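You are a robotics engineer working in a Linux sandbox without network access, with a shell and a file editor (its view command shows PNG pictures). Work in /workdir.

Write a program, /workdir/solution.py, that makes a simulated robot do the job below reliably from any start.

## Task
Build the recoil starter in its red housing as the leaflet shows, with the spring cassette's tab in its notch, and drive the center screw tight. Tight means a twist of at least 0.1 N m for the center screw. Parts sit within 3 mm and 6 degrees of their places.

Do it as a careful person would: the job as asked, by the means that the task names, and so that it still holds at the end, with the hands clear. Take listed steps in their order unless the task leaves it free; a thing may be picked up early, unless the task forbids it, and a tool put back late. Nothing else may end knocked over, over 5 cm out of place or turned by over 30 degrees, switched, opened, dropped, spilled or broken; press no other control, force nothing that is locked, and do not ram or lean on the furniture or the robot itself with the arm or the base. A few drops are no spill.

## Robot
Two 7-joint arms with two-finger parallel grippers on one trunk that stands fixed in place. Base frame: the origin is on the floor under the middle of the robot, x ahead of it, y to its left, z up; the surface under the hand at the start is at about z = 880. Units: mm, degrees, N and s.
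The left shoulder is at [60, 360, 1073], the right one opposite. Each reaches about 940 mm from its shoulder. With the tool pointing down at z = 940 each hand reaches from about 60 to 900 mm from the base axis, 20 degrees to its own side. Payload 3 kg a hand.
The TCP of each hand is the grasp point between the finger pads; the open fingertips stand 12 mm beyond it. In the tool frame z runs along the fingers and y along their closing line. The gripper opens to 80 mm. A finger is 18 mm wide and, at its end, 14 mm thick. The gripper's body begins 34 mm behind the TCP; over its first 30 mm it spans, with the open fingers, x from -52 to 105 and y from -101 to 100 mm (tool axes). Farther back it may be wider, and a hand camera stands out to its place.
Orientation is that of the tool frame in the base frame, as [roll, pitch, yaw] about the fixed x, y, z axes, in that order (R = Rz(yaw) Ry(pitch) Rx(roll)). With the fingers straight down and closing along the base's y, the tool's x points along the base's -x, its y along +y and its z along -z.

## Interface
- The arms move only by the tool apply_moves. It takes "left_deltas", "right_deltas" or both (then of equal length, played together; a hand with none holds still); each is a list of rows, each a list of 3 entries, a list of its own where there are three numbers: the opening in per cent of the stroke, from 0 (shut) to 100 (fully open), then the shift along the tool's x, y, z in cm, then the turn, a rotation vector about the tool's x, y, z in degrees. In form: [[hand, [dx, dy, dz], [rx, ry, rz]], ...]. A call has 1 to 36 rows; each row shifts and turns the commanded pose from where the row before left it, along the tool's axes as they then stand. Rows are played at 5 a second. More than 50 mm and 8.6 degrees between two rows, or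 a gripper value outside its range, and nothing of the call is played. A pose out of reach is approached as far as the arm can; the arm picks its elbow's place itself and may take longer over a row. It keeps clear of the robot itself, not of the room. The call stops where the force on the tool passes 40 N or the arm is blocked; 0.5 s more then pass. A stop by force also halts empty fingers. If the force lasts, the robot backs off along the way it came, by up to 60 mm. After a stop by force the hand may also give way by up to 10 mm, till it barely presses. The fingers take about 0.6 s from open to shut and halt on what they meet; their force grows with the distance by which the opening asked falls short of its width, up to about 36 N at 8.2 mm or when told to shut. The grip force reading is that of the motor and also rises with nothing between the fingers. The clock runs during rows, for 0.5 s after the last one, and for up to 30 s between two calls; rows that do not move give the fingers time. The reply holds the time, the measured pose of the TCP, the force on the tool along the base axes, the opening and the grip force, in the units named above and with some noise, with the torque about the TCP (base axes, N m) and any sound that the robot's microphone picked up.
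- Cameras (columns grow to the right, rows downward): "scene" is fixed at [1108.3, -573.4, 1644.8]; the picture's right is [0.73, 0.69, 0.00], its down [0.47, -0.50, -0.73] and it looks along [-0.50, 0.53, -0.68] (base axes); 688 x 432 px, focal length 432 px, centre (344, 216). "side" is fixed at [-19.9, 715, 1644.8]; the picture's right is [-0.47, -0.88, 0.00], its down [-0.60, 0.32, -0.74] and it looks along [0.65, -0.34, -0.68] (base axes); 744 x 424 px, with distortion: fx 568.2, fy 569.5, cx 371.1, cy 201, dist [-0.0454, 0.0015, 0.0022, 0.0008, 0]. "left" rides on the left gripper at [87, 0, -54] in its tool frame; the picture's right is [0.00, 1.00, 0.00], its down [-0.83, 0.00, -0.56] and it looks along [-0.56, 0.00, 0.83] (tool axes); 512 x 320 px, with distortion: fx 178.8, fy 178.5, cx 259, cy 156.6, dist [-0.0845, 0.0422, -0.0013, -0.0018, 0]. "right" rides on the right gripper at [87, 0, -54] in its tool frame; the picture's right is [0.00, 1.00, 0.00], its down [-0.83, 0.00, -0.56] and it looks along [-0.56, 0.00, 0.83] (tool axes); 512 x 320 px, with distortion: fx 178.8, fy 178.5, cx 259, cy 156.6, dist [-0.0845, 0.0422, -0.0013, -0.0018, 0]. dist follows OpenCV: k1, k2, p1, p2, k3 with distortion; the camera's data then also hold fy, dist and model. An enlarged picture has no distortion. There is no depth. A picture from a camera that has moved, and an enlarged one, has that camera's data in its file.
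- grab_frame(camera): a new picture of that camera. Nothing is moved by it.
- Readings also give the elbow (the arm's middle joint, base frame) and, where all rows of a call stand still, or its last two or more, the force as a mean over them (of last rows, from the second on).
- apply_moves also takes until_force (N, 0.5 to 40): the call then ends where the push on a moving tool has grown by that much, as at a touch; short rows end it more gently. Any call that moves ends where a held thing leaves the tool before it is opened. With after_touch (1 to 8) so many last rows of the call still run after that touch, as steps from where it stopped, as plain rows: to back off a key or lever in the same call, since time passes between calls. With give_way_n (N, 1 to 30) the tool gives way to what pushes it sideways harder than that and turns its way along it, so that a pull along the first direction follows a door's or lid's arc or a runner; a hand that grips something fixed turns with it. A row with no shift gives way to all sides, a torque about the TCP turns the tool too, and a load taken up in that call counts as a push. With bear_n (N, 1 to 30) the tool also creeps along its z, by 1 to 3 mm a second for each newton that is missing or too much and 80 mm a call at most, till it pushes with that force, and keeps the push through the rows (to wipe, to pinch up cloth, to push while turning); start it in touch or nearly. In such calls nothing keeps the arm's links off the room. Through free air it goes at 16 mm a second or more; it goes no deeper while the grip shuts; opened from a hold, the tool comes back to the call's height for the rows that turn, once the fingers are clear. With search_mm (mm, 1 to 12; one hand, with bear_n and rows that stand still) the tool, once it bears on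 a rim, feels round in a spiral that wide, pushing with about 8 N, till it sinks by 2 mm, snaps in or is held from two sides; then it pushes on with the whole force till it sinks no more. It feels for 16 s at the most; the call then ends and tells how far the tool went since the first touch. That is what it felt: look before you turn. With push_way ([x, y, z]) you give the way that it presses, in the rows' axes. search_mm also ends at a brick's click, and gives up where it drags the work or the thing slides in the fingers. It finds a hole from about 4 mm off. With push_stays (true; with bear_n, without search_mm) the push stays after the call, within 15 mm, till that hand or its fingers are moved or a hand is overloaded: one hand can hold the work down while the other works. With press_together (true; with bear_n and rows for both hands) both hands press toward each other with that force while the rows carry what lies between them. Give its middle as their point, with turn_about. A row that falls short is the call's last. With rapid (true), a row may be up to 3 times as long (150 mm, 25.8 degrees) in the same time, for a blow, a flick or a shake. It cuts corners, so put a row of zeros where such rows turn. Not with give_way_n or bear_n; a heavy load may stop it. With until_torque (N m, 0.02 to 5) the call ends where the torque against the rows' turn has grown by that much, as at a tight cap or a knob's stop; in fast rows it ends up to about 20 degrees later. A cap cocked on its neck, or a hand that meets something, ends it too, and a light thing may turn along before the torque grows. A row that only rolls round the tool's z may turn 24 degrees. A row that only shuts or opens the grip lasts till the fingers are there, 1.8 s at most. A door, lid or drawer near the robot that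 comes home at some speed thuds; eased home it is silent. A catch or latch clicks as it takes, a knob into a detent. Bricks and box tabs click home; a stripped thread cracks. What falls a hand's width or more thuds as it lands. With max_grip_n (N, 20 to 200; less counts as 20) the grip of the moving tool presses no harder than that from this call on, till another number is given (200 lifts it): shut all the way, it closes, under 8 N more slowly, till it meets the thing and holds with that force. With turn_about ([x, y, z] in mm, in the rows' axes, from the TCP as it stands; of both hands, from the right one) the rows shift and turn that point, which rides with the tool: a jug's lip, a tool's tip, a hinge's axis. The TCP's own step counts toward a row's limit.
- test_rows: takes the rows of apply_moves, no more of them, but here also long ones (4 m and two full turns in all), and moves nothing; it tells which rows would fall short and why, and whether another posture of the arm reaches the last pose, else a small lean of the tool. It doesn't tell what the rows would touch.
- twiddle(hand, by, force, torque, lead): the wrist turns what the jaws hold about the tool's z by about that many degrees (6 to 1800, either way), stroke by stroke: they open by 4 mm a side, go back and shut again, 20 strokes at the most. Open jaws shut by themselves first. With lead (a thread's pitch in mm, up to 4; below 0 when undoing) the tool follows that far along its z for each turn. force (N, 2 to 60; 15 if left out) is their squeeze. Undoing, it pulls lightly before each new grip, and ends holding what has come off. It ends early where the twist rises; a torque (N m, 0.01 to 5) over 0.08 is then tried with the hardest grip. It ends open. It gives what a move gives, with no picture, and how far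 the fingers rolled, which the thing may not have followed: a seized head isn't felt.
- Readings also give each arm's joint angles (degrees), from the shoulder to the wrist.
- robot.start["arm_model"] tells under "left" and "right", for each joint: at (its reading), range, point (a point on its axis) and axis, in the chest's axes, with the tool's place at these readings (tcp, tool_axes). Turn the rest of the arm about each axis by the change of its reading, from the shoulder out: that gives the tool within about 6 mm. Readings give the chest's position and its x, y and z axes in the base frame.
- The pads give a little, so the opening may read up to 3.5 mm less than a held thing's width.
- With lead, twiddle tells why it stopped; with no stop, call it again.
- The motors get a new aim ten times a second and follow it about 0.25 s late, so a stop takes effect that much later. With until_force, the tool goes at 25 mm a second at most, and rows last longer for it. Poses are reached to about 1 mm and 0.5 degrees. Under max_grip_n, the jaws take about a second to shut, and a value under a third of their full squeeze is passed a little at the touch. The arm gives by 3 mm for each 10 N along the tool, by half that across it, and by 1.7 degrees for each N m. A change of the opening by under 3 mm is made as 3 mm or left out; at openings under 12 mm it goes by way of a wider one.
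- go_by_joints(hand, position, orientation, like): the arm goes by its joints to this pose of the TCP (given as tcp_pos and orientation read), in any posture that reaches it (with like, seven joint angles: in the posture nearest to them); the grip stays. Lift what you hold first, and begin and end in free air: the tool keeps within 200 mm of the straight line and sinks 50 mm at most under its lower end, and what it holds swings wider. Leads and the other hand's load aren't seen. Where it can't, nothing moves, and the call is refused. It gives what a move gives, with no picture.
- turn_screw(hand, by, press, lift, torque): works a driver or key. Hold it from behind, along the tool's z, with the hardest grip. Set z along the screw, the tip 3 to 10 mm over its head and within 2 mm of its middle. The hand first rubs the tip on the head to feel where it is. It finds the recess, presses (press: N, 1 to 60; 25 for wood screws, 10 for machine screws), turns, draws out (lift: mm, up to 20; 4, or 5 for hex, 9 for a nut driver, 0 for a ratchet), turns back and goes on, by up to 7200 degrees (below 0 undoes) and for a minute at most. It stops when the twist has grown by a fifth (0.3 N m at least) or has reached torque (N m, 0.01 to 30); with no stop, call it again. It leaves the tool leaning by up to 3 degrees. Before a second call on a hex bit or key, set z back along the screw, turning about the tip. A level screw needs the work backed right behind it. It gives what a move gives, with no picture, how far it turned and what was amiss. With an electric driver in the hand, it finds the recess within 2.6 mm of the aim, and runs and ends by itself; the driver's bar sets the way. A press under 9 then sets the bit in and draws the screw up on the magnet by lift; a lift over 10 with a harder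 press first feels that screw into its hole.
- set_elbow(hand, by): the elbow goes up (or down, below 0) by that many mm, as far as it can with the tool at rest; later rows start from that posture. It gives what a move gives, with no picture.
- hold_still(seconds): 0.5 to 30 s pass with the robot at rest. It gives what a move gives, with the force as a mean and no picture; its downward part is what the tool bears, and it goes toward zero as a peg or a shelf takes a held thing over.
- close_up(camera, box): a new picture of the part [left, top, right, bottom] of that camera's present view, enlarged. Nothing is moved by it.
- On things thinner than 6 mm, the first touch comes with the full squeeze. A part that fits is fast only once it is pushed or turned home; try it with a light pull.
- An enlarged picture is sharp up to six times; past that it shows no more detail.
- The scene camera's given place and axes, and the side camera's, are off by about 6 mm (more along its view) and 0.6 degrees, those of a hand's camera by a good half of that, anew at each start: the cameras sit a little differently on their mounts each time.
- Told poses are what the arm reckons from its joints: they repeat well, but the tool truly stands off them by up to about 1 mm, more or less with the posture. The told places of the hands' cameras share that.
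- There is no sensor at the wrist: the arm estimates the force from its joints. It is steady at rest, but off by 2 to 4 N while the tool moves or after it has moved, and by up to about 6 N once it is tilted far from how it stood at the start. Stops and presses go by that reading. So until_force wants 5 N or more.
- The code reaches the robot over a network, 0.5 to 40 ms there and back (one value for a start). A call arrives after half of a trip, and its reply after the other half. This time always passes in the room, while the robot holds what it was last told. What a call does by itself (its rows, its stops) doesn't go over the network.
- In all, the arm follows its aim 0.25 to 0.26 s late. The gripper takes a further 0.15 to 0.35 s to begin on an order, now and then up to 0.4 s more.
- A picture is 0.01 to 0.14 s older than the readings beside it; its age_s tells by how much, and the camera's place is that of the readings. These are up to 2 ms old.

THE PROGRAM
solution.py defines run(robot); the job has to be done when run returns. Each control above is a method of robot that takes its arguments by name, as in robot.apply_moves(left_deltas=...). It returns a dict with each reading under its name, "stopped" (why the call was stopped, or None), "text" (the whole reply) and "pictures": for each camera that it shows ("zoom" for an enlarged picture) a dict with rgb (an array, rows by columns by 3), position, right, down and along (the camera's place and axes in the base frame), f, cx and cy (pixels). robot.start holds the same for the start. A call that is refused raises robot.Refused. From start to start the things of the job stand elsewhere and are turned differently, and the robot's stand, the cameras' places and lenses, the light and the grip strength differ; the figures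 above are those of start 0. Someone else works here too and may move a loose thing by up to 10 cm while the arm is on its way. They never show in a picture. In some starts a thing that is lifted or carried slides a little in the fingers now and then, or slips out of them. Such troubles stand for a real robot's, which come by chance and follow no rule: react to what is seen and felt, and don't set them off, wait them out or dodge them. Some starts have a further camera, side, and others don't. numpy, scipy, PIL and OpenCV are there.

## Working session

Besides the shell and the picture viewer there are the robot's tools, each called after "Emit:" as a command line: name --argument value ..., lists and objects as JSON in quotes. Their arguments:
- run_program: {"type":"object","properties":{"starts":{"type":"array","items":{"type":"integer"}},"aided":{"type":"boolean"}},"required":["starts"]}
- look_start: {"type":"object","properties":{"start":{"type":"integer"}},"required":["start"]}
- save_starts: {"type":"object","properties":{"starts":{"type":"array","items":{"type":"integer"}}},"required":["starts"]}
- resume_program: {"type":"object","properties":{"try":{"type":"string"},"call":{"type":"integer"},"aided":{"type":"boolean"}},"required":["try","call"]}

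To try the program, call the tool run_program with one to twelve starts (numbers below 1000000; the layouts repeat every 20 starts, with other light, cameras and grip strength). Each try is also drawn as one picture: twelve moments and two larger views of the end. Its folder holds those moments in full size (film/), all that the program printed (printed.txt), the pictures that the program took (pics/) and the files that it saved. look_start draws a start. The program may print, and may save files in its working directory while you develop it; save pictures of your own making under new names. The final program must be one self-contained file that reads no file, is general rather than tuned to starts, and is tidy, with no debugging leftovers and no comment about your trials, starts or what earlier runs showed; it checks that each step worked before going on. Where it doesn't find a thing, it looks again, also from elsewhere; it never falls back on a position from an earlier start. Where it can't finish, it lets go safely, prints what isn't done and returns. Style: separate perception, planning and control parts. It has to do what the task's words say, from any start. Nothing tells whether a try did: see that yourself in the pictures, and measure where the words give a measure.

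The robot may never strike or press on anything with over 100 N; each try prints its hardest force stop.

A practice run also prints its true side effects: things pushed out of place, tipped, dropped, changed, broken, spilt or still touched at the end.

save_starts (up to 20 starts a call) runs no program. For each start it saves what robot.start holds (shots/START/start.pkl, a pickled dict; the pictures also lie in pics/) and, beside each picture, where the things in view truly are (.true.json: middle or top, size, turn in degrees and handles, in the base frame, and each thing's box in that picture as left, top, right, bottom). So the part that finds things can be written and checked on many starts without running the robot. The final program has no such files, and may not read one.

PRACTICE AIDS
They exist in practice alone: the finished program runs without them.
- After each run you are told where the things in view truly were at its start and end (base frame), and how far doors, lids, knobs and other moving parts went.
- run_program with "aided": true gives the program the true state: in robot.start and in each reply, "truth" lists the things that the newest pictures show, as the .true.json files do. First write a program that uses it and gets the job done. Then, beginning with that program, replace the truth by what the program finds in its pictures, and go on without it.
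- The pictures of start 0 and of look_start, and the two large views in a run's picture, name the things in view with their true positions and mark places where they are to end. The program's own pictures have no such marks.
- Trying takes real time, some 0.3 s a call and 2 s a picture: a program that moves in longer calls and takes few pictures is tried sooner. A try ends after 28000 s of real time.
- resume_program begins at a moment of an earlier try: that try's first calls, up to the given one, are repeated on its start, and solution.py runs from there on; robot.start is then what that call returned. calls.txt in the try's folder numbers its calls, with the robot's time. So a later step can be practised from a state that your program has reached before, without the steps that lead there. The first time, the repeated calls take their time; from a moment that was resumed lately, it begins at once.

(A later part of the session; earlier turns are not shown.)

Emit:
run_program --starts '[214,215,216,217,218,219,220,221,222,223,224,225]'

```text
start 214: the program ran to its end; ended at 806 s after 483 calls; force stops 0; side effects: none; picture: runs/075_start214/film.png
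truly, at the start (base frame, mm): spring cassette middle [785.0, 268.0, 894.0], turned -35.0 degrees; rope reel middle [768.0, 162.0, 902.0], turned -70.0 degrees; starter pawl middle [772.0, -172.0, 902.0], turned -90.0 degrees; starter pawl middle [772.0, -220.0, 902.0], turned -90.0 degrees; friction collar middle [838.0, -210.0, 894.0], turned -90.0 degrees; friction plate middle [840.0, -300.0, 894.0], turned -90.0 degrees; starter housing middle [777.0, -1.0, 915.0], turned -90.0 degrees; cross screwdriver middle [694.0, -248.0, 904.0], turned -90.0 degrees; starter job board middle [768.0, -20.0, 903.0], turned -90.0 degrees
truly, at the end (base frame, mm): spring cassette middle [762.0, -20.0, 899.0], turned -91.0 degrees; rope reel middle [768.0, -20.0, 917.0], turned -92.0 degrees; starter pawl middle [766.0, -1.0, 927.0], turned 89.0 degrees; starter pawl middle [769.0, -38.0, 927.0], turned -91.0 degrees; friction collar middle [768.0, -20.0, 932.0], turned -137.0 degrees; friction plate middle [768.0, -20.0, 943.0], turned -90.0 degrees; cross screwdriver middle [695.0, -247.0, 904.0], turned -90.0 degrees; starter leaflet middle [680.0, 594.0, 1013.0], turned -77.0 degrees; maple block middle [770.0, -590.0, 915.0], turned 100.0 degrees; starter job board middle [768.0, -20.0, 903.0], turned -90.0 degrees; starter housing middle [777.0, -1.0, 915.0], turned -90.0 degrees
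truly, parts that move: measuring drawer slides from 0 (shut) to 352 (open) mm: 0 at the start, 0 to 0 on the way, 0 at the end; spanners drawer slides from 0 (shut) to 352 (open) mm: 0 at the start, 0 to 0 on the way, 0 at the end; tire inflator pressure dial turns from 0 (shut) to 120 (open) degrees: 0 at the start, 0 to 0 on the way, 0 at the end; tire inflator start button slides from 0 (shut) to 4 (open) mm: -0 at the start, -0 to -0 on the way, -0 at the end; locks drawer slides from 0 (shut) to 352 (open) mm: 0 at the start, 0 to 0 on the way, 0 at the end; bronze bushing slides from 0 (shut) to 17 (open) mm: 0 at the start, 0 to 0 on the way, 0 at the end
Trying again: the friction collar is no longer where it was.
The starter is built and its screw is tight.

start 215: the program ran to its end; ended at 811 s after 465 calls; force stops 0; side effects: none; picture: runs/075_start215/film.png
truly, at the start (base frame, mm): spring cassette middle [785.0, 268.0, 894.0], turned -35.0 degrees; rope reel middle [768.0, 162.0, 902.0], turned -70.0 degrees; starter pawl middle [772.0, -172.0, 902.0], turned -90.0 degrees; starter pawl middle [772.0, -220.0, 902.0], turned -90.0 degrees; friction collar middle [838.0, -210.0, 894.0], turned -90.0 degrees; friction plate middle [840.0, -300.0, 894.0], turned -90.0 degrees; center screw middle [768.0, -270.0, 902.0], turned -90.0 degrees; cross screwdriver middle [694.0, -248.0, 904.0], turned -90.0 degrees; starter housing middle [777.0, -1.0, 915.0], turned -90.0 degrees; starter job board middle [768.0, -20.0, 903.0], turned -90.0 degrees; tire inflator pressure dial middle [922.0, 5.0, 940.0], turned to 0.0 degrees (shut 0.0, open 120.0); starter leaflet middle [696.0, 600.0, 1013.0], turned -67.0 degrees
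truly, at the end (base frame, mm): spring cassette middle [763.0, -20.0, 899.0], turned -92.0 degrees; rope reel middle [768.0, -19.0, 917.0], turned -91.0 degrees; starter pawl middle [766.0, 0.0, 927.0], turned 90.0 degrees; starter pawl middle [770.0, -39.0, 927.0], turned -91.0 degrees; friction collar middle [768.0, -20.0, 932.0], turned -1.0 degrees; friction plate middle [768.0, -20.0, 943.0], turned -88.0 degrees; cross screwdriver middle [693.0, -248.0, 904.0], turned -90.0 degrees; starter leaflet middle [696.0, 600.0, 1013.0], turned -67.0 degrees; maple block middle [770.0, -590.0, 915.0], turned 100.0 degrees; starter job board middle [768.0, -20.0, 903.0], turned -90.0 degrees; starter housing middle [777.0, -1.0, 915.0], turned -91.0 degrees
truly, parts that move: tire inflator pressure dial turns from 0 (shut) to 120 (open) degrees: 0 at the start, 0 to 0 on the way, 0 at the end; measuring drawer slides from 0 (shut) to 352 (open) mm: 0 at the start, 0 to 0 on the way, 0 at the end; spanners drawer slides from 0 (shut) to 352 (open) mm: 0 at the start, 0 to 0 on the way, 0 at the end; tire inflator start button slides from 0 (shut) to 4 (open) mm: -0 at the start, -0 to -0 on the way, -0 at the end; locks drawer slides from 0 (shut) to 352 (open) mm: 0 at the start, 0 to 0 on the way, 0 at the end
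Trying again: the fingers did not get a hold on the screwdriver.
The starter is built and its screw is tight.

start 216: the program ran to its end; ended at 766 s after 455 calls; force stops 0; side effects: none; picture: runs/075_start216/film.png
truly, at the start (base frame, mm): spring cassette middle [785.0, 268.0, 894.0], turned -35.0 degrees; rope reel middle [768.0, 162.0, 902.0], turned -70.0 degrees; starter pawl middle [772.0, -172.0, 902.0], turned -90.0 degrees; starter pawl middle [772.0, -220.0, 902.0], turned -90.0 degrees; friction collar middle [838.0, -210.0, 894.0], turned -90.0 degrees; friction plate middle [840.0, -300.0, 894.0], turned -90.0 degrees; cross screwdriver middle [694.0, -248.0, 904.0], turned -90.0 degrees; starter housing middle [777.0, -1.0, 915.0], turned -90.0 degrees; starter job board middle [768.0, -20.0, 903.0], turned -90.0 degrees; tire inflator pressure dial middle [922.0, 5.0, 940.0], turned to 0.0 degrees (shut 0.0, open 120.0); tire inflator air chuck middle [990.0, -130.0, 1022.0], turned -90.0 degrees; maple block middle [770.0, -590.0, 915.0], turned 100.0 degrees; tire inflator hose middle [991.0, -254.0, 942.0]
truly, at the end (base frame, mm): spring cassette middle [764.0, -19.0, 899.0], turned -91.0 degrees; rope reel middle [769.0, -20.0, 917.0], turned -91.0 degrees; starter pawl middle [767.0, -1.0, 927.0], turned 90.0 degrees; starter pawl middle [770.0, -39.0, 927.0], turned -91.0 degrees; friction collar middle [768.0, -20.0, 932.0], turned -1.0 degrees; friction plate middle [768.0, -20.0, 943.0], turned -93.0 degrees; cross screwdriver middle [692.0, -247.0, 904.0], turned -90.0 degrees; starter leaflet middle [662.0, 635.0, 1013.0], turned -70.0 degrees; maple block middle [770.0, -590.0, 915.0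], turned 100.0 degrees; starter job board middle [768.0, -20.0, 903.0], turned -90.0 degrees; starter housing middle [777.0, -1.0, 915.0], turned -90.0 degrees
truly, parts that move: tire inflator pressure dial turns from 0 (shut) to 120 (open) degrees: 0 at the start, 0 to 0 on the way, 0 at the end; measuring drawer slides from 0 (shut) to 352 (open) mm: 0 at the start, 0 to 0 on the way, 0 at the end; spanners drawer slides from 0 (shut) to 352 (open) mm: 0 at the start, 0 to 0 on the way, 0 at the end; tire inflator start button slides from 0 (shut) to 4 (open) mm: -0 at the start, -0 to -0 on the way, -0 at the end; locks drawer slides from 0 (shut) to 352 (open) mm: 0 at the start, 0 to 0 on the way, 0 at the end; bronze bushing slides from 0 (shut) to 17 (open) mm: 0 at the start, 0 to 0 on the way, 0 at the end
The starter is built and its screw is tight.

start 217: the program ran to its end; ended at 800 s after 496 calls; force stops 0; side effects: none; picture: runs/075_start217/film.png
truly, at the start (base frame, mm): spring cassette middle [785.0, 268.0, 894.0], turned -35.0 degrees; rope reel middle [768.0, 162.0, 902.0], turned -70.0 degrees; starter pawl middle [772.0, -172.0, 902.0], turned -90.0 degrees; starter pawl middle [772.0, -220.0, 902.0], turned -90.0 degrees; friction collar middle [838.0, -210.0, 894.0], turned -90.0 degrees; friction plate middle [840.0, -300.0, 894.0], turned -90.0 degrees; cross screwdriver middle [694.0, -248.0, 904.0], turned -90.0 degrees; maple block middle [770.0, -590.0, 915.0], turned 100.0 degrees
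truly, at the end (base frame, mm): spring cassette middle [764.0, -20.0, 899.0], turned -90.0 degrees; rope reel middle [769.0, -20.0, 917.0], turned -91.0 degrees; starter pawl middle [766.0, -1.0, 927.0], turned 90.0 degrees; starter pawl middle [770.0, -40.0, 927.0], turned -92.0 degrees; friction collar middle [768.0, -21.0, 932.0], turned 0.0 degrees; friction plate middle [769.0, -20.0, 943.0], turned -91.0 degrees; cross screwdriver middle [698.0, -243.0, 904.0], turned -89.0 degrees; starter leaflet middle [662.0, 607.0, 1013.0], turned -55.0 degrees; maple block middle [770.0, -590.0, 915.0], turned 100.0 degrees; starter job board middle [768.0, -20.0, 903.0], turned -90.0 degrees; starter housing middle [777.0, -1.0, 915.0], turned -90.0 degrees
truly, parts that move: measuring drawer slides from 0 (shut) to 352 (open) mm: 0 at the start, 0 to 0 on the way, 0 at the end; spanners drawer slides from 0 (shut) to 352 (open) mm: 0 at the start, 0 to 0 on the way, 0 at the end; tire inflator pressure dial turns from 0 (shut) to 120 (open) degrees: 0 at the start, 0 to 0 on the way, 0 at the end; tire inflator start button slides from 0 (shut) to 4 (open) mm: -0 at the start, -0 to -0 on the way, -0 at the end; locks drawer slides from 0 (shut) to 352 (open) mm: 0 at the start, 0 to 0 on the way, 0 at the end; bronze bushing slides from 0 (shut) to 17 (open) mm: 0 at the start, 0 to 0 on the way, 0 at the end
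Trying again: the screwdriver slipped out of the fingers.
The starter is built and its screw is tight.

start 218: the program ran to its end; ended at 1153 s after 746 calls; force stops 0; side effects: none; picture: runs/075_start218/film.png
truly, at the start (base frame, mm): spring cassette middle [785.0, 268.0, 894.0], turned -35.0 degrees; rope reel middle [768.0, 162.0, 902.0], turned -70.0 degrees; starter pawl middle [772.0, -172.0, 902.0], turned -90.0 degrees; starter pawl middle [772.0, -220.0, 902.0], turned -90.0 degrees; friction collar middle [838.0, -210.0, 894.0], turned -90.0 degrees; friction plate middle [840.0, -300.0, 894.0], turned -90.0 degrees; cross screwdriver middle [694.0, -248.0, 904.0], turned -90.0 degrees; maple block middle [770.0, -590.0, 915.0], turned 100.0 degrees
truly, at the end (base frame, mm): spring cassette middle [763.0, -20.0, 899.0], turned -90.0 degrees; rope reel middle [768.0, -21.0, 917.0], turned -91.0 degrees; starter pawl middle [766.0, -2.0, 927.0], turned 91.0 degrees; starter pawl middle [769.0, -39.0, 927.0], turned -91.0 degrees; friction collar middle [768.0, -20.0, 932.0], turned -22.0 degrees; friction plate middle [768.0, -20.0, 943.0], turned -91.0 degrees; cross screwdriver middle [692.0, -247.0, 904.0], turned -91.0 degrees; starter leaflet middle [672.0, 592.0, 1013.0], turned -56.0 degrees; maple block middle [770.0, -590.0, 915.0], turned 100.0 degrees; starter job board middle [768.0, -20.0, 903.0], turned -90.0 degrees; starter housing middle [777.0, -1.0, 915.0], turned -91.0 degrees
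truly, parts that move: measuring drawer slides from 0 (shut) to 352 (open) mm: 0 at the start, 0 to 0 on the way, 0 at the end; spanners drawer slides from 0 (shut) to 352 (open) mm: 0 at the start, 0 to 0 on the way, 0 at the end; tire inflator pressure dial turns from 0 (shut) to 120 (open) degrees: 0 at the start, 0 to 0 on the way, 0 at the end; tire inflator start button slides from 0 (shut) to 4 (open) mm: -0 at the start, -0 to -0 on the way, -0 at the end; locks drawer slides from 0 (shut) to 352 (open) mm: 0 at the start, 0 to 0 on the way, 0 at the end
Trying again: the rope reel slipped out of the fingers.
Trying again: the rope reel is no longer where it was.
Trying again: the rope reel slipped out of the fingers.
Trying again: the friction collar slipped out of the fingers.
Trying again: the friction plate slipped out of the fingers.
The starter is built and its screw is tight.

start 219: the program ran to its end; ended at 763 s after 454 calls; force stops 0; side effects: none; picture: runs/075_start219/film.png
truly, at the start (base frame, mm): spring cassette middle [785.0, 268.0, 894.0], turned -35.0 degrees; rope reel middle [768.0, 162.0, 902.0], turned -70.0 degrees; starter pawl middle [772.0, -172.0, 902.0], turned -90.0 degrees; starter pawl middle [772.0, -220.0, 902.0], turned -90.0 degrees; friction collar middle [838.0, -210.0, 894.0], turned -90.0 degrees; friction plate middle [840.0, -300.0, 894.0], turned -90.0 degrees; center screw middle [768.0, -270.0, 902.0], turned -90.0 degrees; cross screwdriver middle [694.0, -248.0, 904.0], turned -90.0 degrees; starter housing middle [777.0, -1.0, 915.0], turned -90.0 degrees; starter job board middle [768.0, -20.0, 903.0], turned -90.0 degrees
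truly, at the end (base frame, mm): spring cassette middle [764.0, -20.0, 899.0], turned -91.0 degrees; rope reel middle [768.0, -20.0, 917.0], turned -90.0 degrees; starter pawl middle [766.0, -2.0, 927.0], turned 91.0 degrees; starter pawl middle [770.0, -40.0, 927.0], turned -91.0 degrees; friction collar middle [768.0, -20.0, 932.0], turned 0.0 degrees; friction plate middle [768.0, -20.0, 943.0], turned -93.0 degrees; center screw middle [769.0, -20.0, 943.0], turned -164.0 degrees; cross screwdriver middle [696.0, -247.0, 904.0], turned -91.0 degrees; starter leaflet middle [712.0, 639.0, 1013.0], turned -66.0 degrees; maple block middle [770.0, -590.0, 915.0], turned 100.0 degrees; starter job board middle [769.0, -20.0, 903.0], turned -90.0 degrees; starter housing middle [778.0, -1.0, 915.0], turned -90.0 degrees
truly, parts that move: measuring drawer slides from 0 (shut) to 352 (open) mm: 0 at the start, 0 to 0 on the way, 0 at the end; spanners drawer slides from 0 (shut) to 352 (open) mm: 0 at the start, 0 to 0 on the way, 0 at the end; tire inflator pressure dial turns from 0 (shut) to 120 (open) degrees: 0 at the start, 0 to 0 on the way, 0 at the end; tire inflator start button slides from 0 (shut) to 4 (open) mm: -0 at the start, -0 to -0 on the way, -0 at the end; locks drawer slides from 0 (shut) to 352 (open) mm: 0 at the start, 0 to 0 on the way, 0 at the end
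The starter is built and its screw is tight.

start 220: the program ran to its end; ended at 1057 s after 638 calls; force stops 0; side effects: none; picture: runs/075_start220/film.png
truly, at the start (base frame, mm): spring cassette middle [785.0, 268.0, 894.0], turned -35.0 degrees; rope reel middle [768.0, 162.0, 902.0], turned -70.0 degrees; starter pawl middle [772.0, -172.0, 902.0], turned -90.0 degrees; starter pawl middle [772.0, -220.0, 902.0], turned -90.0 degrees; friction collar middle [838.0, -210.0, 894.0], turned -90.0 degrees; friction plate middle [840.0, -300.0, 894.0], turned -90.0 degrees; center screw middle [768.0, -270.0, 902.0], turned -90.0 degrees; cross screwdriver middle [694.0, -248.0, 904.0], turned -90.0 degrees; starter housing middle [777.0, -1.0, 915.0], turned -90.0 degrees
truly, at the end (base frame, mm): spring cassette middle [764.0, -21.0, 899.0], turned -91.0 degrees; rope reel middle [769.0, -21.0, 917.0], turned -91.0 degrees; starter pawl middle [766.0, -2.0, 927.0], turned 90.0 degrees; starter pawl middle [770.0, -40.0, 927.0], turned -91.0 degrees; friction collar middle [769.0, -21.0, 932.0], turned -120.0 degrees; friction plate middle [768.0, -21.0, 943.0], turned -93.0 degrees; center screw middle [768.0, -21.0, 943.0], turned -169.0 degrees; cross screwdriver middle [690.0, -251.0, 901.0], turned -94.0 degrees; starter leaflet middle [651.0, 642.0, 1013.0], turned -66.0 degrees; maple block middle [770.0, -590.0, 915.0], turned 100.0 degrees; starter job board middle [768.0, -21.0, 903.0], turned -90.0 degrees; starter housing middle [777.0, -2.0, 915.0], turned -90.0 degrees
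truly, parts that move: measuring drawer slides from 0 (shut) to 352 (open) mm: 0 at the start, 0 to 0 on the way, 0 at the end; spanners drawer slides from 0 (shut) to 352 (open) mm: 0 at the start, 0 to 0 on the way, 0 at the end; tire inflator pressure dial turns from 0 (shut) to 120 (open) degrees: 0 at the start, 0 to 0 on the way, 0 at the end; tire inflator start button slides from 0 (shut) to 4 (open) mm: -0 at the start, -0 to -0 on the way, -0 at the end; locks drawer slides from 0 (shut) to 352 (open) mm: 0 at the start, 0 to 0 on the way, 0 at the end
Trying again: the spring cassette is no longer where it was.
Trying again: the friction plate slipped out of the fingers.
Trying again: the screwdriver slipped out of the fingers.
The starter is built and its screw is tight.

start 221: the program ran to its end; ended at 773 s after 462 calls; force stops 0; side effects: none; picture: runs/075_start221/film.png
truly, at the start (base frame, mm): spring cassette middle [785.0, 268.0, 894.0], turned -35.0 degrees; rope reel middle [768.0, 162.0, 902.0], turned -70.0 degrees; starter pawl middle [772.0, -172.0, 902.0], turned -90.0 degrees; starter pawl middle [772.0, -220.0, 902.0], turned -90.0 degrees; friction collar middle [838.0, -210.0, 894.0], turned -90.0 degrees; friction plate middle [840.0, -300.0, 894.0], turned -90.0 degrees; cross screwdriver middle [694.0, -248.0, 904.0], turned -90.0 degrees; starter housing middle [777.0, -1.0, 915.0], turned -90.0 degrees; starter job board middle [768.0, -20.0, 903.0], turned -90.0 degrees; tire inflator pressure dial middle [922.0, 5.0, 940.0], turned to 0.0 degrees (shut 0.0, open 120.0); tire inflator start button middle [929.0, -50.0, 928.0], slid to -0.0 (shut 0.0, open 4.0)
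truly, at the end (base frame, mm): spring cassette middle [763.0, -20.0, 899.0], turned -90.0 degrees; rope reel middle [768.0, -20.0, 917.0], turned -91.0 degrees; starter pawl middle [766.0, -1.0, 927.0], turned 90.0 degrees; starter pawl middle [770.0, -39.0, 927.0], turned -91.0 degrees; friction collar middle [768.0, -20.0, 932.0], turned 0.0 degrees; friction plate middle [768.0, -20.0, 943.0], turned -92.0 degrees; cross screwdriver middle [692.0, -247.0, 904.0], turned -91.0 degrees; starter leaflet middle [717.0, 588.0, 1013.0], turned -71.0 degrees; maple block middle [770.0, -590.0, 915.0], turned 100.0 degrees; starter job board middle [768.0, -20.0, 903.0], turned -90.0 degrees; starter housing middle [777.0, -1.0, 915.0], turned -91.0 degrees
truly, parts that move: tire inflator pressure dial turns from 0 (shut) to 120 (open) degrees: 0 at the start, 0 to 0 on the way, 0 at the end; tire inflator start button slides from 0 (shut) to 4 (open) mm: -0 at the start, -0 to -0 on the way, -0 at the end; measuring drawer slides from 0 (shut) to 352 (open) mm: 0 at the start, 0 to 0 on the way, 0 at the end; spanners drawer slides from 0 (shut) to 352 (open) mm: 0 at the start, 0 to 0 on the way, 0 at the end; locks drawer slides from 0 (shut) to 352 (open) mm: 0 at the start, 0 to 0 on the way, 0 at the end; bronze bushing slides from 0 (shut) to 17 (open) mm: 0 at the start, 0 to 0 on the way, 0 at the end
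The starter is built and its screw is tight.

start 222: the program ran to its end; ended at 1071 s after 690 calls; force stops 0; side effects: none; picture: runs/075_start222/film.png
truly, at the start (base frame, mm): spring cassette middle [785.0, 268.0, 894.0], turned -35.0 degrees; rope reel middle [768.0, 162.0, 902.0], turned -70.0 degrees; starter pawl middle [772.0, -172.0, 902.0], turned -90.0 degrees; starter pawl middle [772.0, -220.0, 902.0], turned -90.0 degrees; friction collar middle [838.0, -210.0, 894.0], turned -90.0 degrees; friction plate middle [840.0, -300.0, 894.0], turned -90.0 degrees; center screw middle [768.0, -270.0, 902.0], turned -90.0 degrees; cross screwdriver middle [694.0, -248.0, 904.0], turned -90.0 degrees; starter housing middle [777.0, -1.0, 915.0], turned -90.0 degrees; starter job board middle [768.0, -20.0, 903.0], turned -90.0 degrees
truly, at the end (base frame, mm): spring cassette middle [764.0, -20.0, 899.0], turned -91.0 degrees; rope reel middle [768.0, -20.0, 917.0], turned -90.0 degrees; starter pawl middle [770.0, -39.0, 927.0], turned -93.0 degrees; starter pawl middle [765.0, -1.0, 927.0], turned 89.0 degrees; friction collar middle [768.0, -20.0, 932.0], turned 23.0 degrees; friction plate middle [768.0, -20.0, 943.0], turned -91.0 degrees; center screw middle [768.0, -20.0, 943.0], turned -151.0 degrees; cross screwdriver middle [694.0, -249.0, 904.0], turned -90.0 degrees; starter leaflet middle [719.0, 631.0, 1013.0], turned -70.0 degrees; maple block middle [770.0, -590.0, 915.0], turned 100.0 degrees; starter job board middle [768.0, -20.0, 903.0], turned -90.0 degrees; starter housing middle [777.0, -1.0, 915.0], turned -90.0 degrees
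truly, parts that move: measuring drawer slides from 0 (shut) to 352 (open) mm: 0 at the start, 0 to 0 on the way, 0 at the end; spanners drawer slides from 0 (shut) to 352 (open) mm: 0 at the start, 0 to 0 on the way, 0 at the end; tire inflator pressure dial turns from 0 (shut) to 120 (open) degrees: 0 at the start, 0 to 0 on the way, 0 at the end; tire inflator start button slides from 0 (shut) to 4 (open) mm: -0 at the start, -0 to -0 on the way, -0 at the end; locks drawer slides from 0 (shut) to 352 (open) mm: 0 at the start, 0 to 0 on the way, 0 at the end
Trying again: the spring cassette is no longer where it was.
Trying again: the spring cassette slipped out of the fingers.
Trying again: the pawl slipped out of the fingers.
Trying again: the pawl does not sit in its place.
The starter is built and its screw is tight.

start 223: the program ran to its end; ended at 755 s after 442 calls; force stops 0; side effects: none; picture: runs/075_start223/film.png
truly, at the start (base frame, mm): spring cassette middle [785.0, 268.0, 894.0], turned -35.0 degrees; rope reel middle [768.0, 162.0, 902.0], turned -70.0 degrees; starter pawl middle [772.0, -172.0, 902.0], turned -90.0 degrees; starter pawl middle [772.0, -220.0, 902.0], turned -90.0 degrees; friction collar middle [838.0, -210.0, 894.0], turned -90.0 degrees; friction plate middle [840.0, -300.0, 894.0], turned -90.0 degrees; cross screwdriver middle [694.0, -248.0, 904.0], turned -90.0 degrees; starter housing middle [777.0, -1.0, 915.0], turned -90.0 degrees; starter job board middle [768.0, -20.0, 903.0], turned -90.0 degrees
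truly, at the end (base frame, mm): spring cassette middle [763.0, -20.0, 899.0], turned -90.0 degrees; rope reel middle [768.0, -20.0, 917.0], turned -92.0 degrees; starter pawl middle [770.0, -39.0, 927.0], turned -92.0 degrees; starter pawl middle [767.0, -1.0, 927.0], turned 89.0 degrees; friction collar middle [768.0, -20.0, 932.0], turned -121.0 degrees; friction plate middle [768.0, -20.0, 943.0], turned -93.0 degrees; cross screwdriver middle [695.0, -245.0, 904.0], turned -90.0 degrees; starter leaflet middle [637.0, 622.0, 1013.0], turned -59.0 degrees; maple block middle [770.0, -590.0, 915.0], turned 100.0 degrees; starter job board middle [768.0, -20.0, 903.0], turned -90.0 degrees; starter housing middle [777.0, -1.0, 915.0], turned -91.0 degrees
truly, parts that move: measuring drawer slides from 0 (shut) to 352 (open) mm: 0 at the start, 0 to 0 on the way, 0 at the end; spanners drawer slides from 0 (shut) to 352 (open) mm: 0 at the start, 0 to 0 on the way, 0 at the end; tire inflator pressure dial turns from 0 (shut) to 120 (open) degrees: 0 at the start, 0 to 0 on the way, 0 at the end; tire inflator start button slides from 0 (shut) to 4 (open) mm: -0 at the start, -0 to -0 on the way, -0 at the end; locks drawer slides from 0 (shut) to 352 (open) mm: 0 at the start, 0 to 0 on the way, 0 at the end
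The starter is built and its screw is tight.

start 224: the program ran to its end; ended at 805 s after 474 calls; force stops 0; side effects: none; picture: runs/075_start224/film.png
truly, at the start (base frame, mm): spring cassette middle [785.0, 268.0, 894.0], turned -35.0 degrees; rope reel middle [768.0, 162.0, 902.0], turned -70.0 degrees; starter pawl middle [772.0, -172.0, 902.0], turned -90.0 degrees; starter pawl middle [772.0, -220.0, 902.0], turned -90.0 degrees; friction collar middle [838.0, -210.0, 894.0], turned -90.0 degrees; friction plate middle [840.0, -300.0, 894.0], turned -90.0 degrees; center screw middle [768.0, -270.0, 902.0], turned -90.0 degrees; cross screwdriver middle [694.0, -248.0, 904.0], turned -90.0 degrees; starter housing middle [777.0, -1.0, 915.0], turned -90.0 degrees; starter job board middle [768.0, -20.0, 903.0], turned -90.0 degrees; maple block middle [770.0, -590.0, 915.0], turned 100.0 degrees; tire inflator pressure dial middle [922.0, 5.0, 940.0], turned to 0.0 degrees (shut 0.0, open 120.0)
truly, at the end (base frame, mm): spring cassette middle [763.0, -20.0, 899.0], turned -91.0 degrees; rope reel middle [768.0, -20.0, 917.0], turned -91.0 degrees; starter pawl middle [770.0, -39.0, 927.0], turned -90.0 degrees; starter pawl middle [766.0, -2.0, 927.0], turned 91.0 degrees; friction collar middle [767.0, -20.0, 932.0], turned 21.0 degrees; friction plate middle [767.0, -20.0, 943.0], turned -92.0 degrees; center screw middle [768.0, -20.0, 943.0], turned -150.0 degrees; cross screwdriver middle [690.0, -248.0, 904.0], turned -94.0 degrees; starter leaflet middle [703.0, 628.0, 1013.0], turned -78.0 degrees; maple block middle [770.0, -590.0, 915.0], turned 100.0 degrees; starter job board middle [767.0, -20.0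, 903.0], turned -90.0 degrees; starter housing middle [777.0, -1.0, 915.0], turned -90.0 degrees
truly, parts that move: tire inflator pressure dial turns from 0 (shut) to 120 (open) degrees: 0 at the start, 0 to 0 on the way, 0 at the end; measuring drawer slides from 0 (shut) to 352 (open) mm: 0 at the start, 0 to 0 on the way, 0 at the end; spanners drawer slides from 0 (shut) to 352 (open) mm: 0 at the start, 0 to 0 on the way, 0 at the end; tire inflator start button slides from 0 (shut) to 4 (open) mm: -0 at the start, -0 to -0 on the way, -0 at the end; locks drawer slides from 0 (shut) to 352 (open) mm: 0 at the start, 0 to 0 on the way, 0 at the end
Trying again: the center screw slipped out of the fingers.
The starter is built and its screw is tight.

start 225: the program ran to its end; ended at 775 s after 459 calls; force stops 0; side effects: none; picture: runs/075_start225/film.png
truly, at the start (base frame, mm): spring cassette middle [785.0, 268.0, 894.0], turned -35.0 degrees; rope reel middle [768.0, 162.0, 902.0], turned -70.0 degrees; starter pawl middle [772.0, -172.0, 902.0], turned -90.0 degrees; starter pawl middle [772.0, -220.0, 902.0], turned -90.0 degrees; friction collar middle [838.0, -210.0, 894.0], turned -90.0 degrees; friction plate middle [840.0, -300.0, 894.0], turned -90.0 degrees; cross screwdriver middle [694.0, -248.0, 904.0], turned -90.0 degrees; starter housing middle [777.0, -1.0, 915.0], turned -90.0 degrees; starter job board middle [768.0, -20.0, 903.0], turned -90.0 degrees; maple block middle [770.0, -590.0, 915.0], turned 100.0 degrees
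truly, at the end (base frame, mm): spring cassette middle [764.0, -20.0, 899.0], turned -90.0 degrees; rope reel middle [769.0, -20.0, 917.0], turned -91.0 degrees; starter pawl middle [767.0, -1.0, 927.0], turned 89.0 degrees; starter pawl middle [771.0, -39.0, 927.0], turned -91.0 degrees; friction collar middle [769.0, -20.0, 932.0], turned -135.0 degrees; friction plate middle [769.0, -20.0, 943.0], turned -88.0 degrees; cross screwdriver middle [697.0, -247.0, 904.0], turned -89.0 degrees; starter leaflet middle [622.0, 631.0, 1013.0], turned -78.0 degrees; maple block middle [770.0, -590.0, 915.0], turned 100.0 degrees; starter job board middle [769.0, -20.0, 903.0], turned -90.0 degrees; starter housing middle [778.0, -1.0, 915.0], turned -90.0 degrees
truly, parts that move: measuring drawer slides from 0 (shut) to 352 (open) mm: 0 at the start, 0 to 0 on the way, 0 at the end; spanners drawer slides from 0 (shut) to 352 (open) mm: 0 at the start, 0 to 0 on the way, 0 at the end; tire inflator pressure dial turns from 0 (shut) to 120 (open) degrees: 0 at the start, 0 to 0 on the way, 0 at the end; tire inflator start button slides from 0 (shut) to 4 (open) mm: -0 at the start, -0 to -0 on the way, -0 at the end; locks drawer slides from 0 (shut) to 352 (open) mm: 0 at the start, 0 to 0 on the way, 0 at the end; bronze bushing slides from 0 (shut) to 17 (open) mm: 0 at the start, 0 to 0 on the way, 0 at the end
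The starter is built and its screw is tight.
```

```bash
cd /workdir && md5sum solution.py dev/clean_v17.py && python3 -m py_compile solution.py && echo compiled && ls runs/075_start218 runs/075_start220
```

```text
5347379c7be1cc95208339635987262f  solution.py
5347379c7be1cc95208339635987262f  dev/clean_v17.py
compiled
runs/075_start218:
calls.txt
film
film.png
pics
printed.txt
solution.py

runs/075_start220:
calls.txt
film
film.png
pics
printed.txt
solution.py
```

View /workdir/runs/075_start218/film.png

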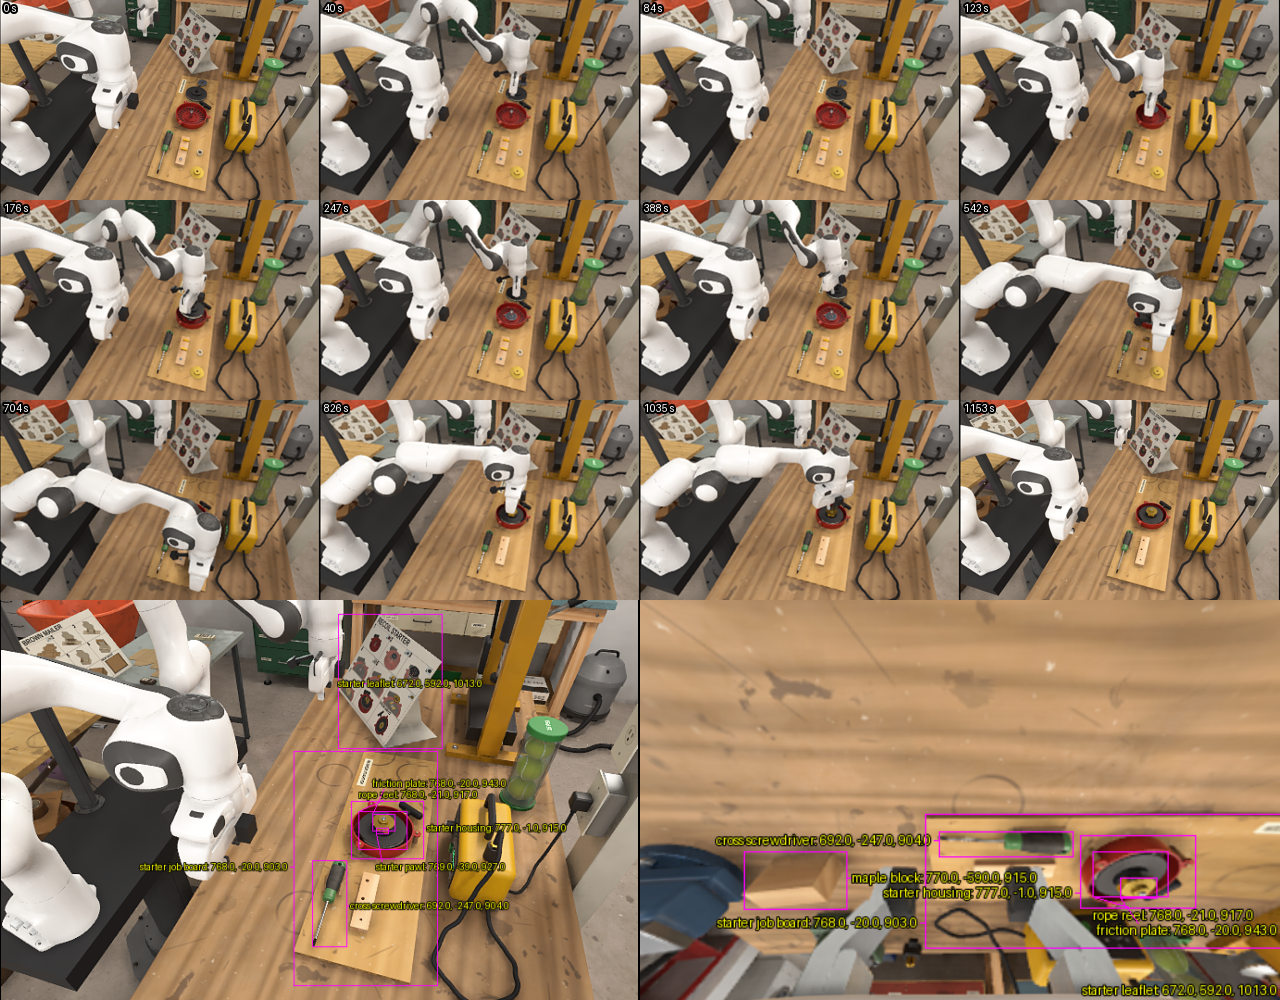

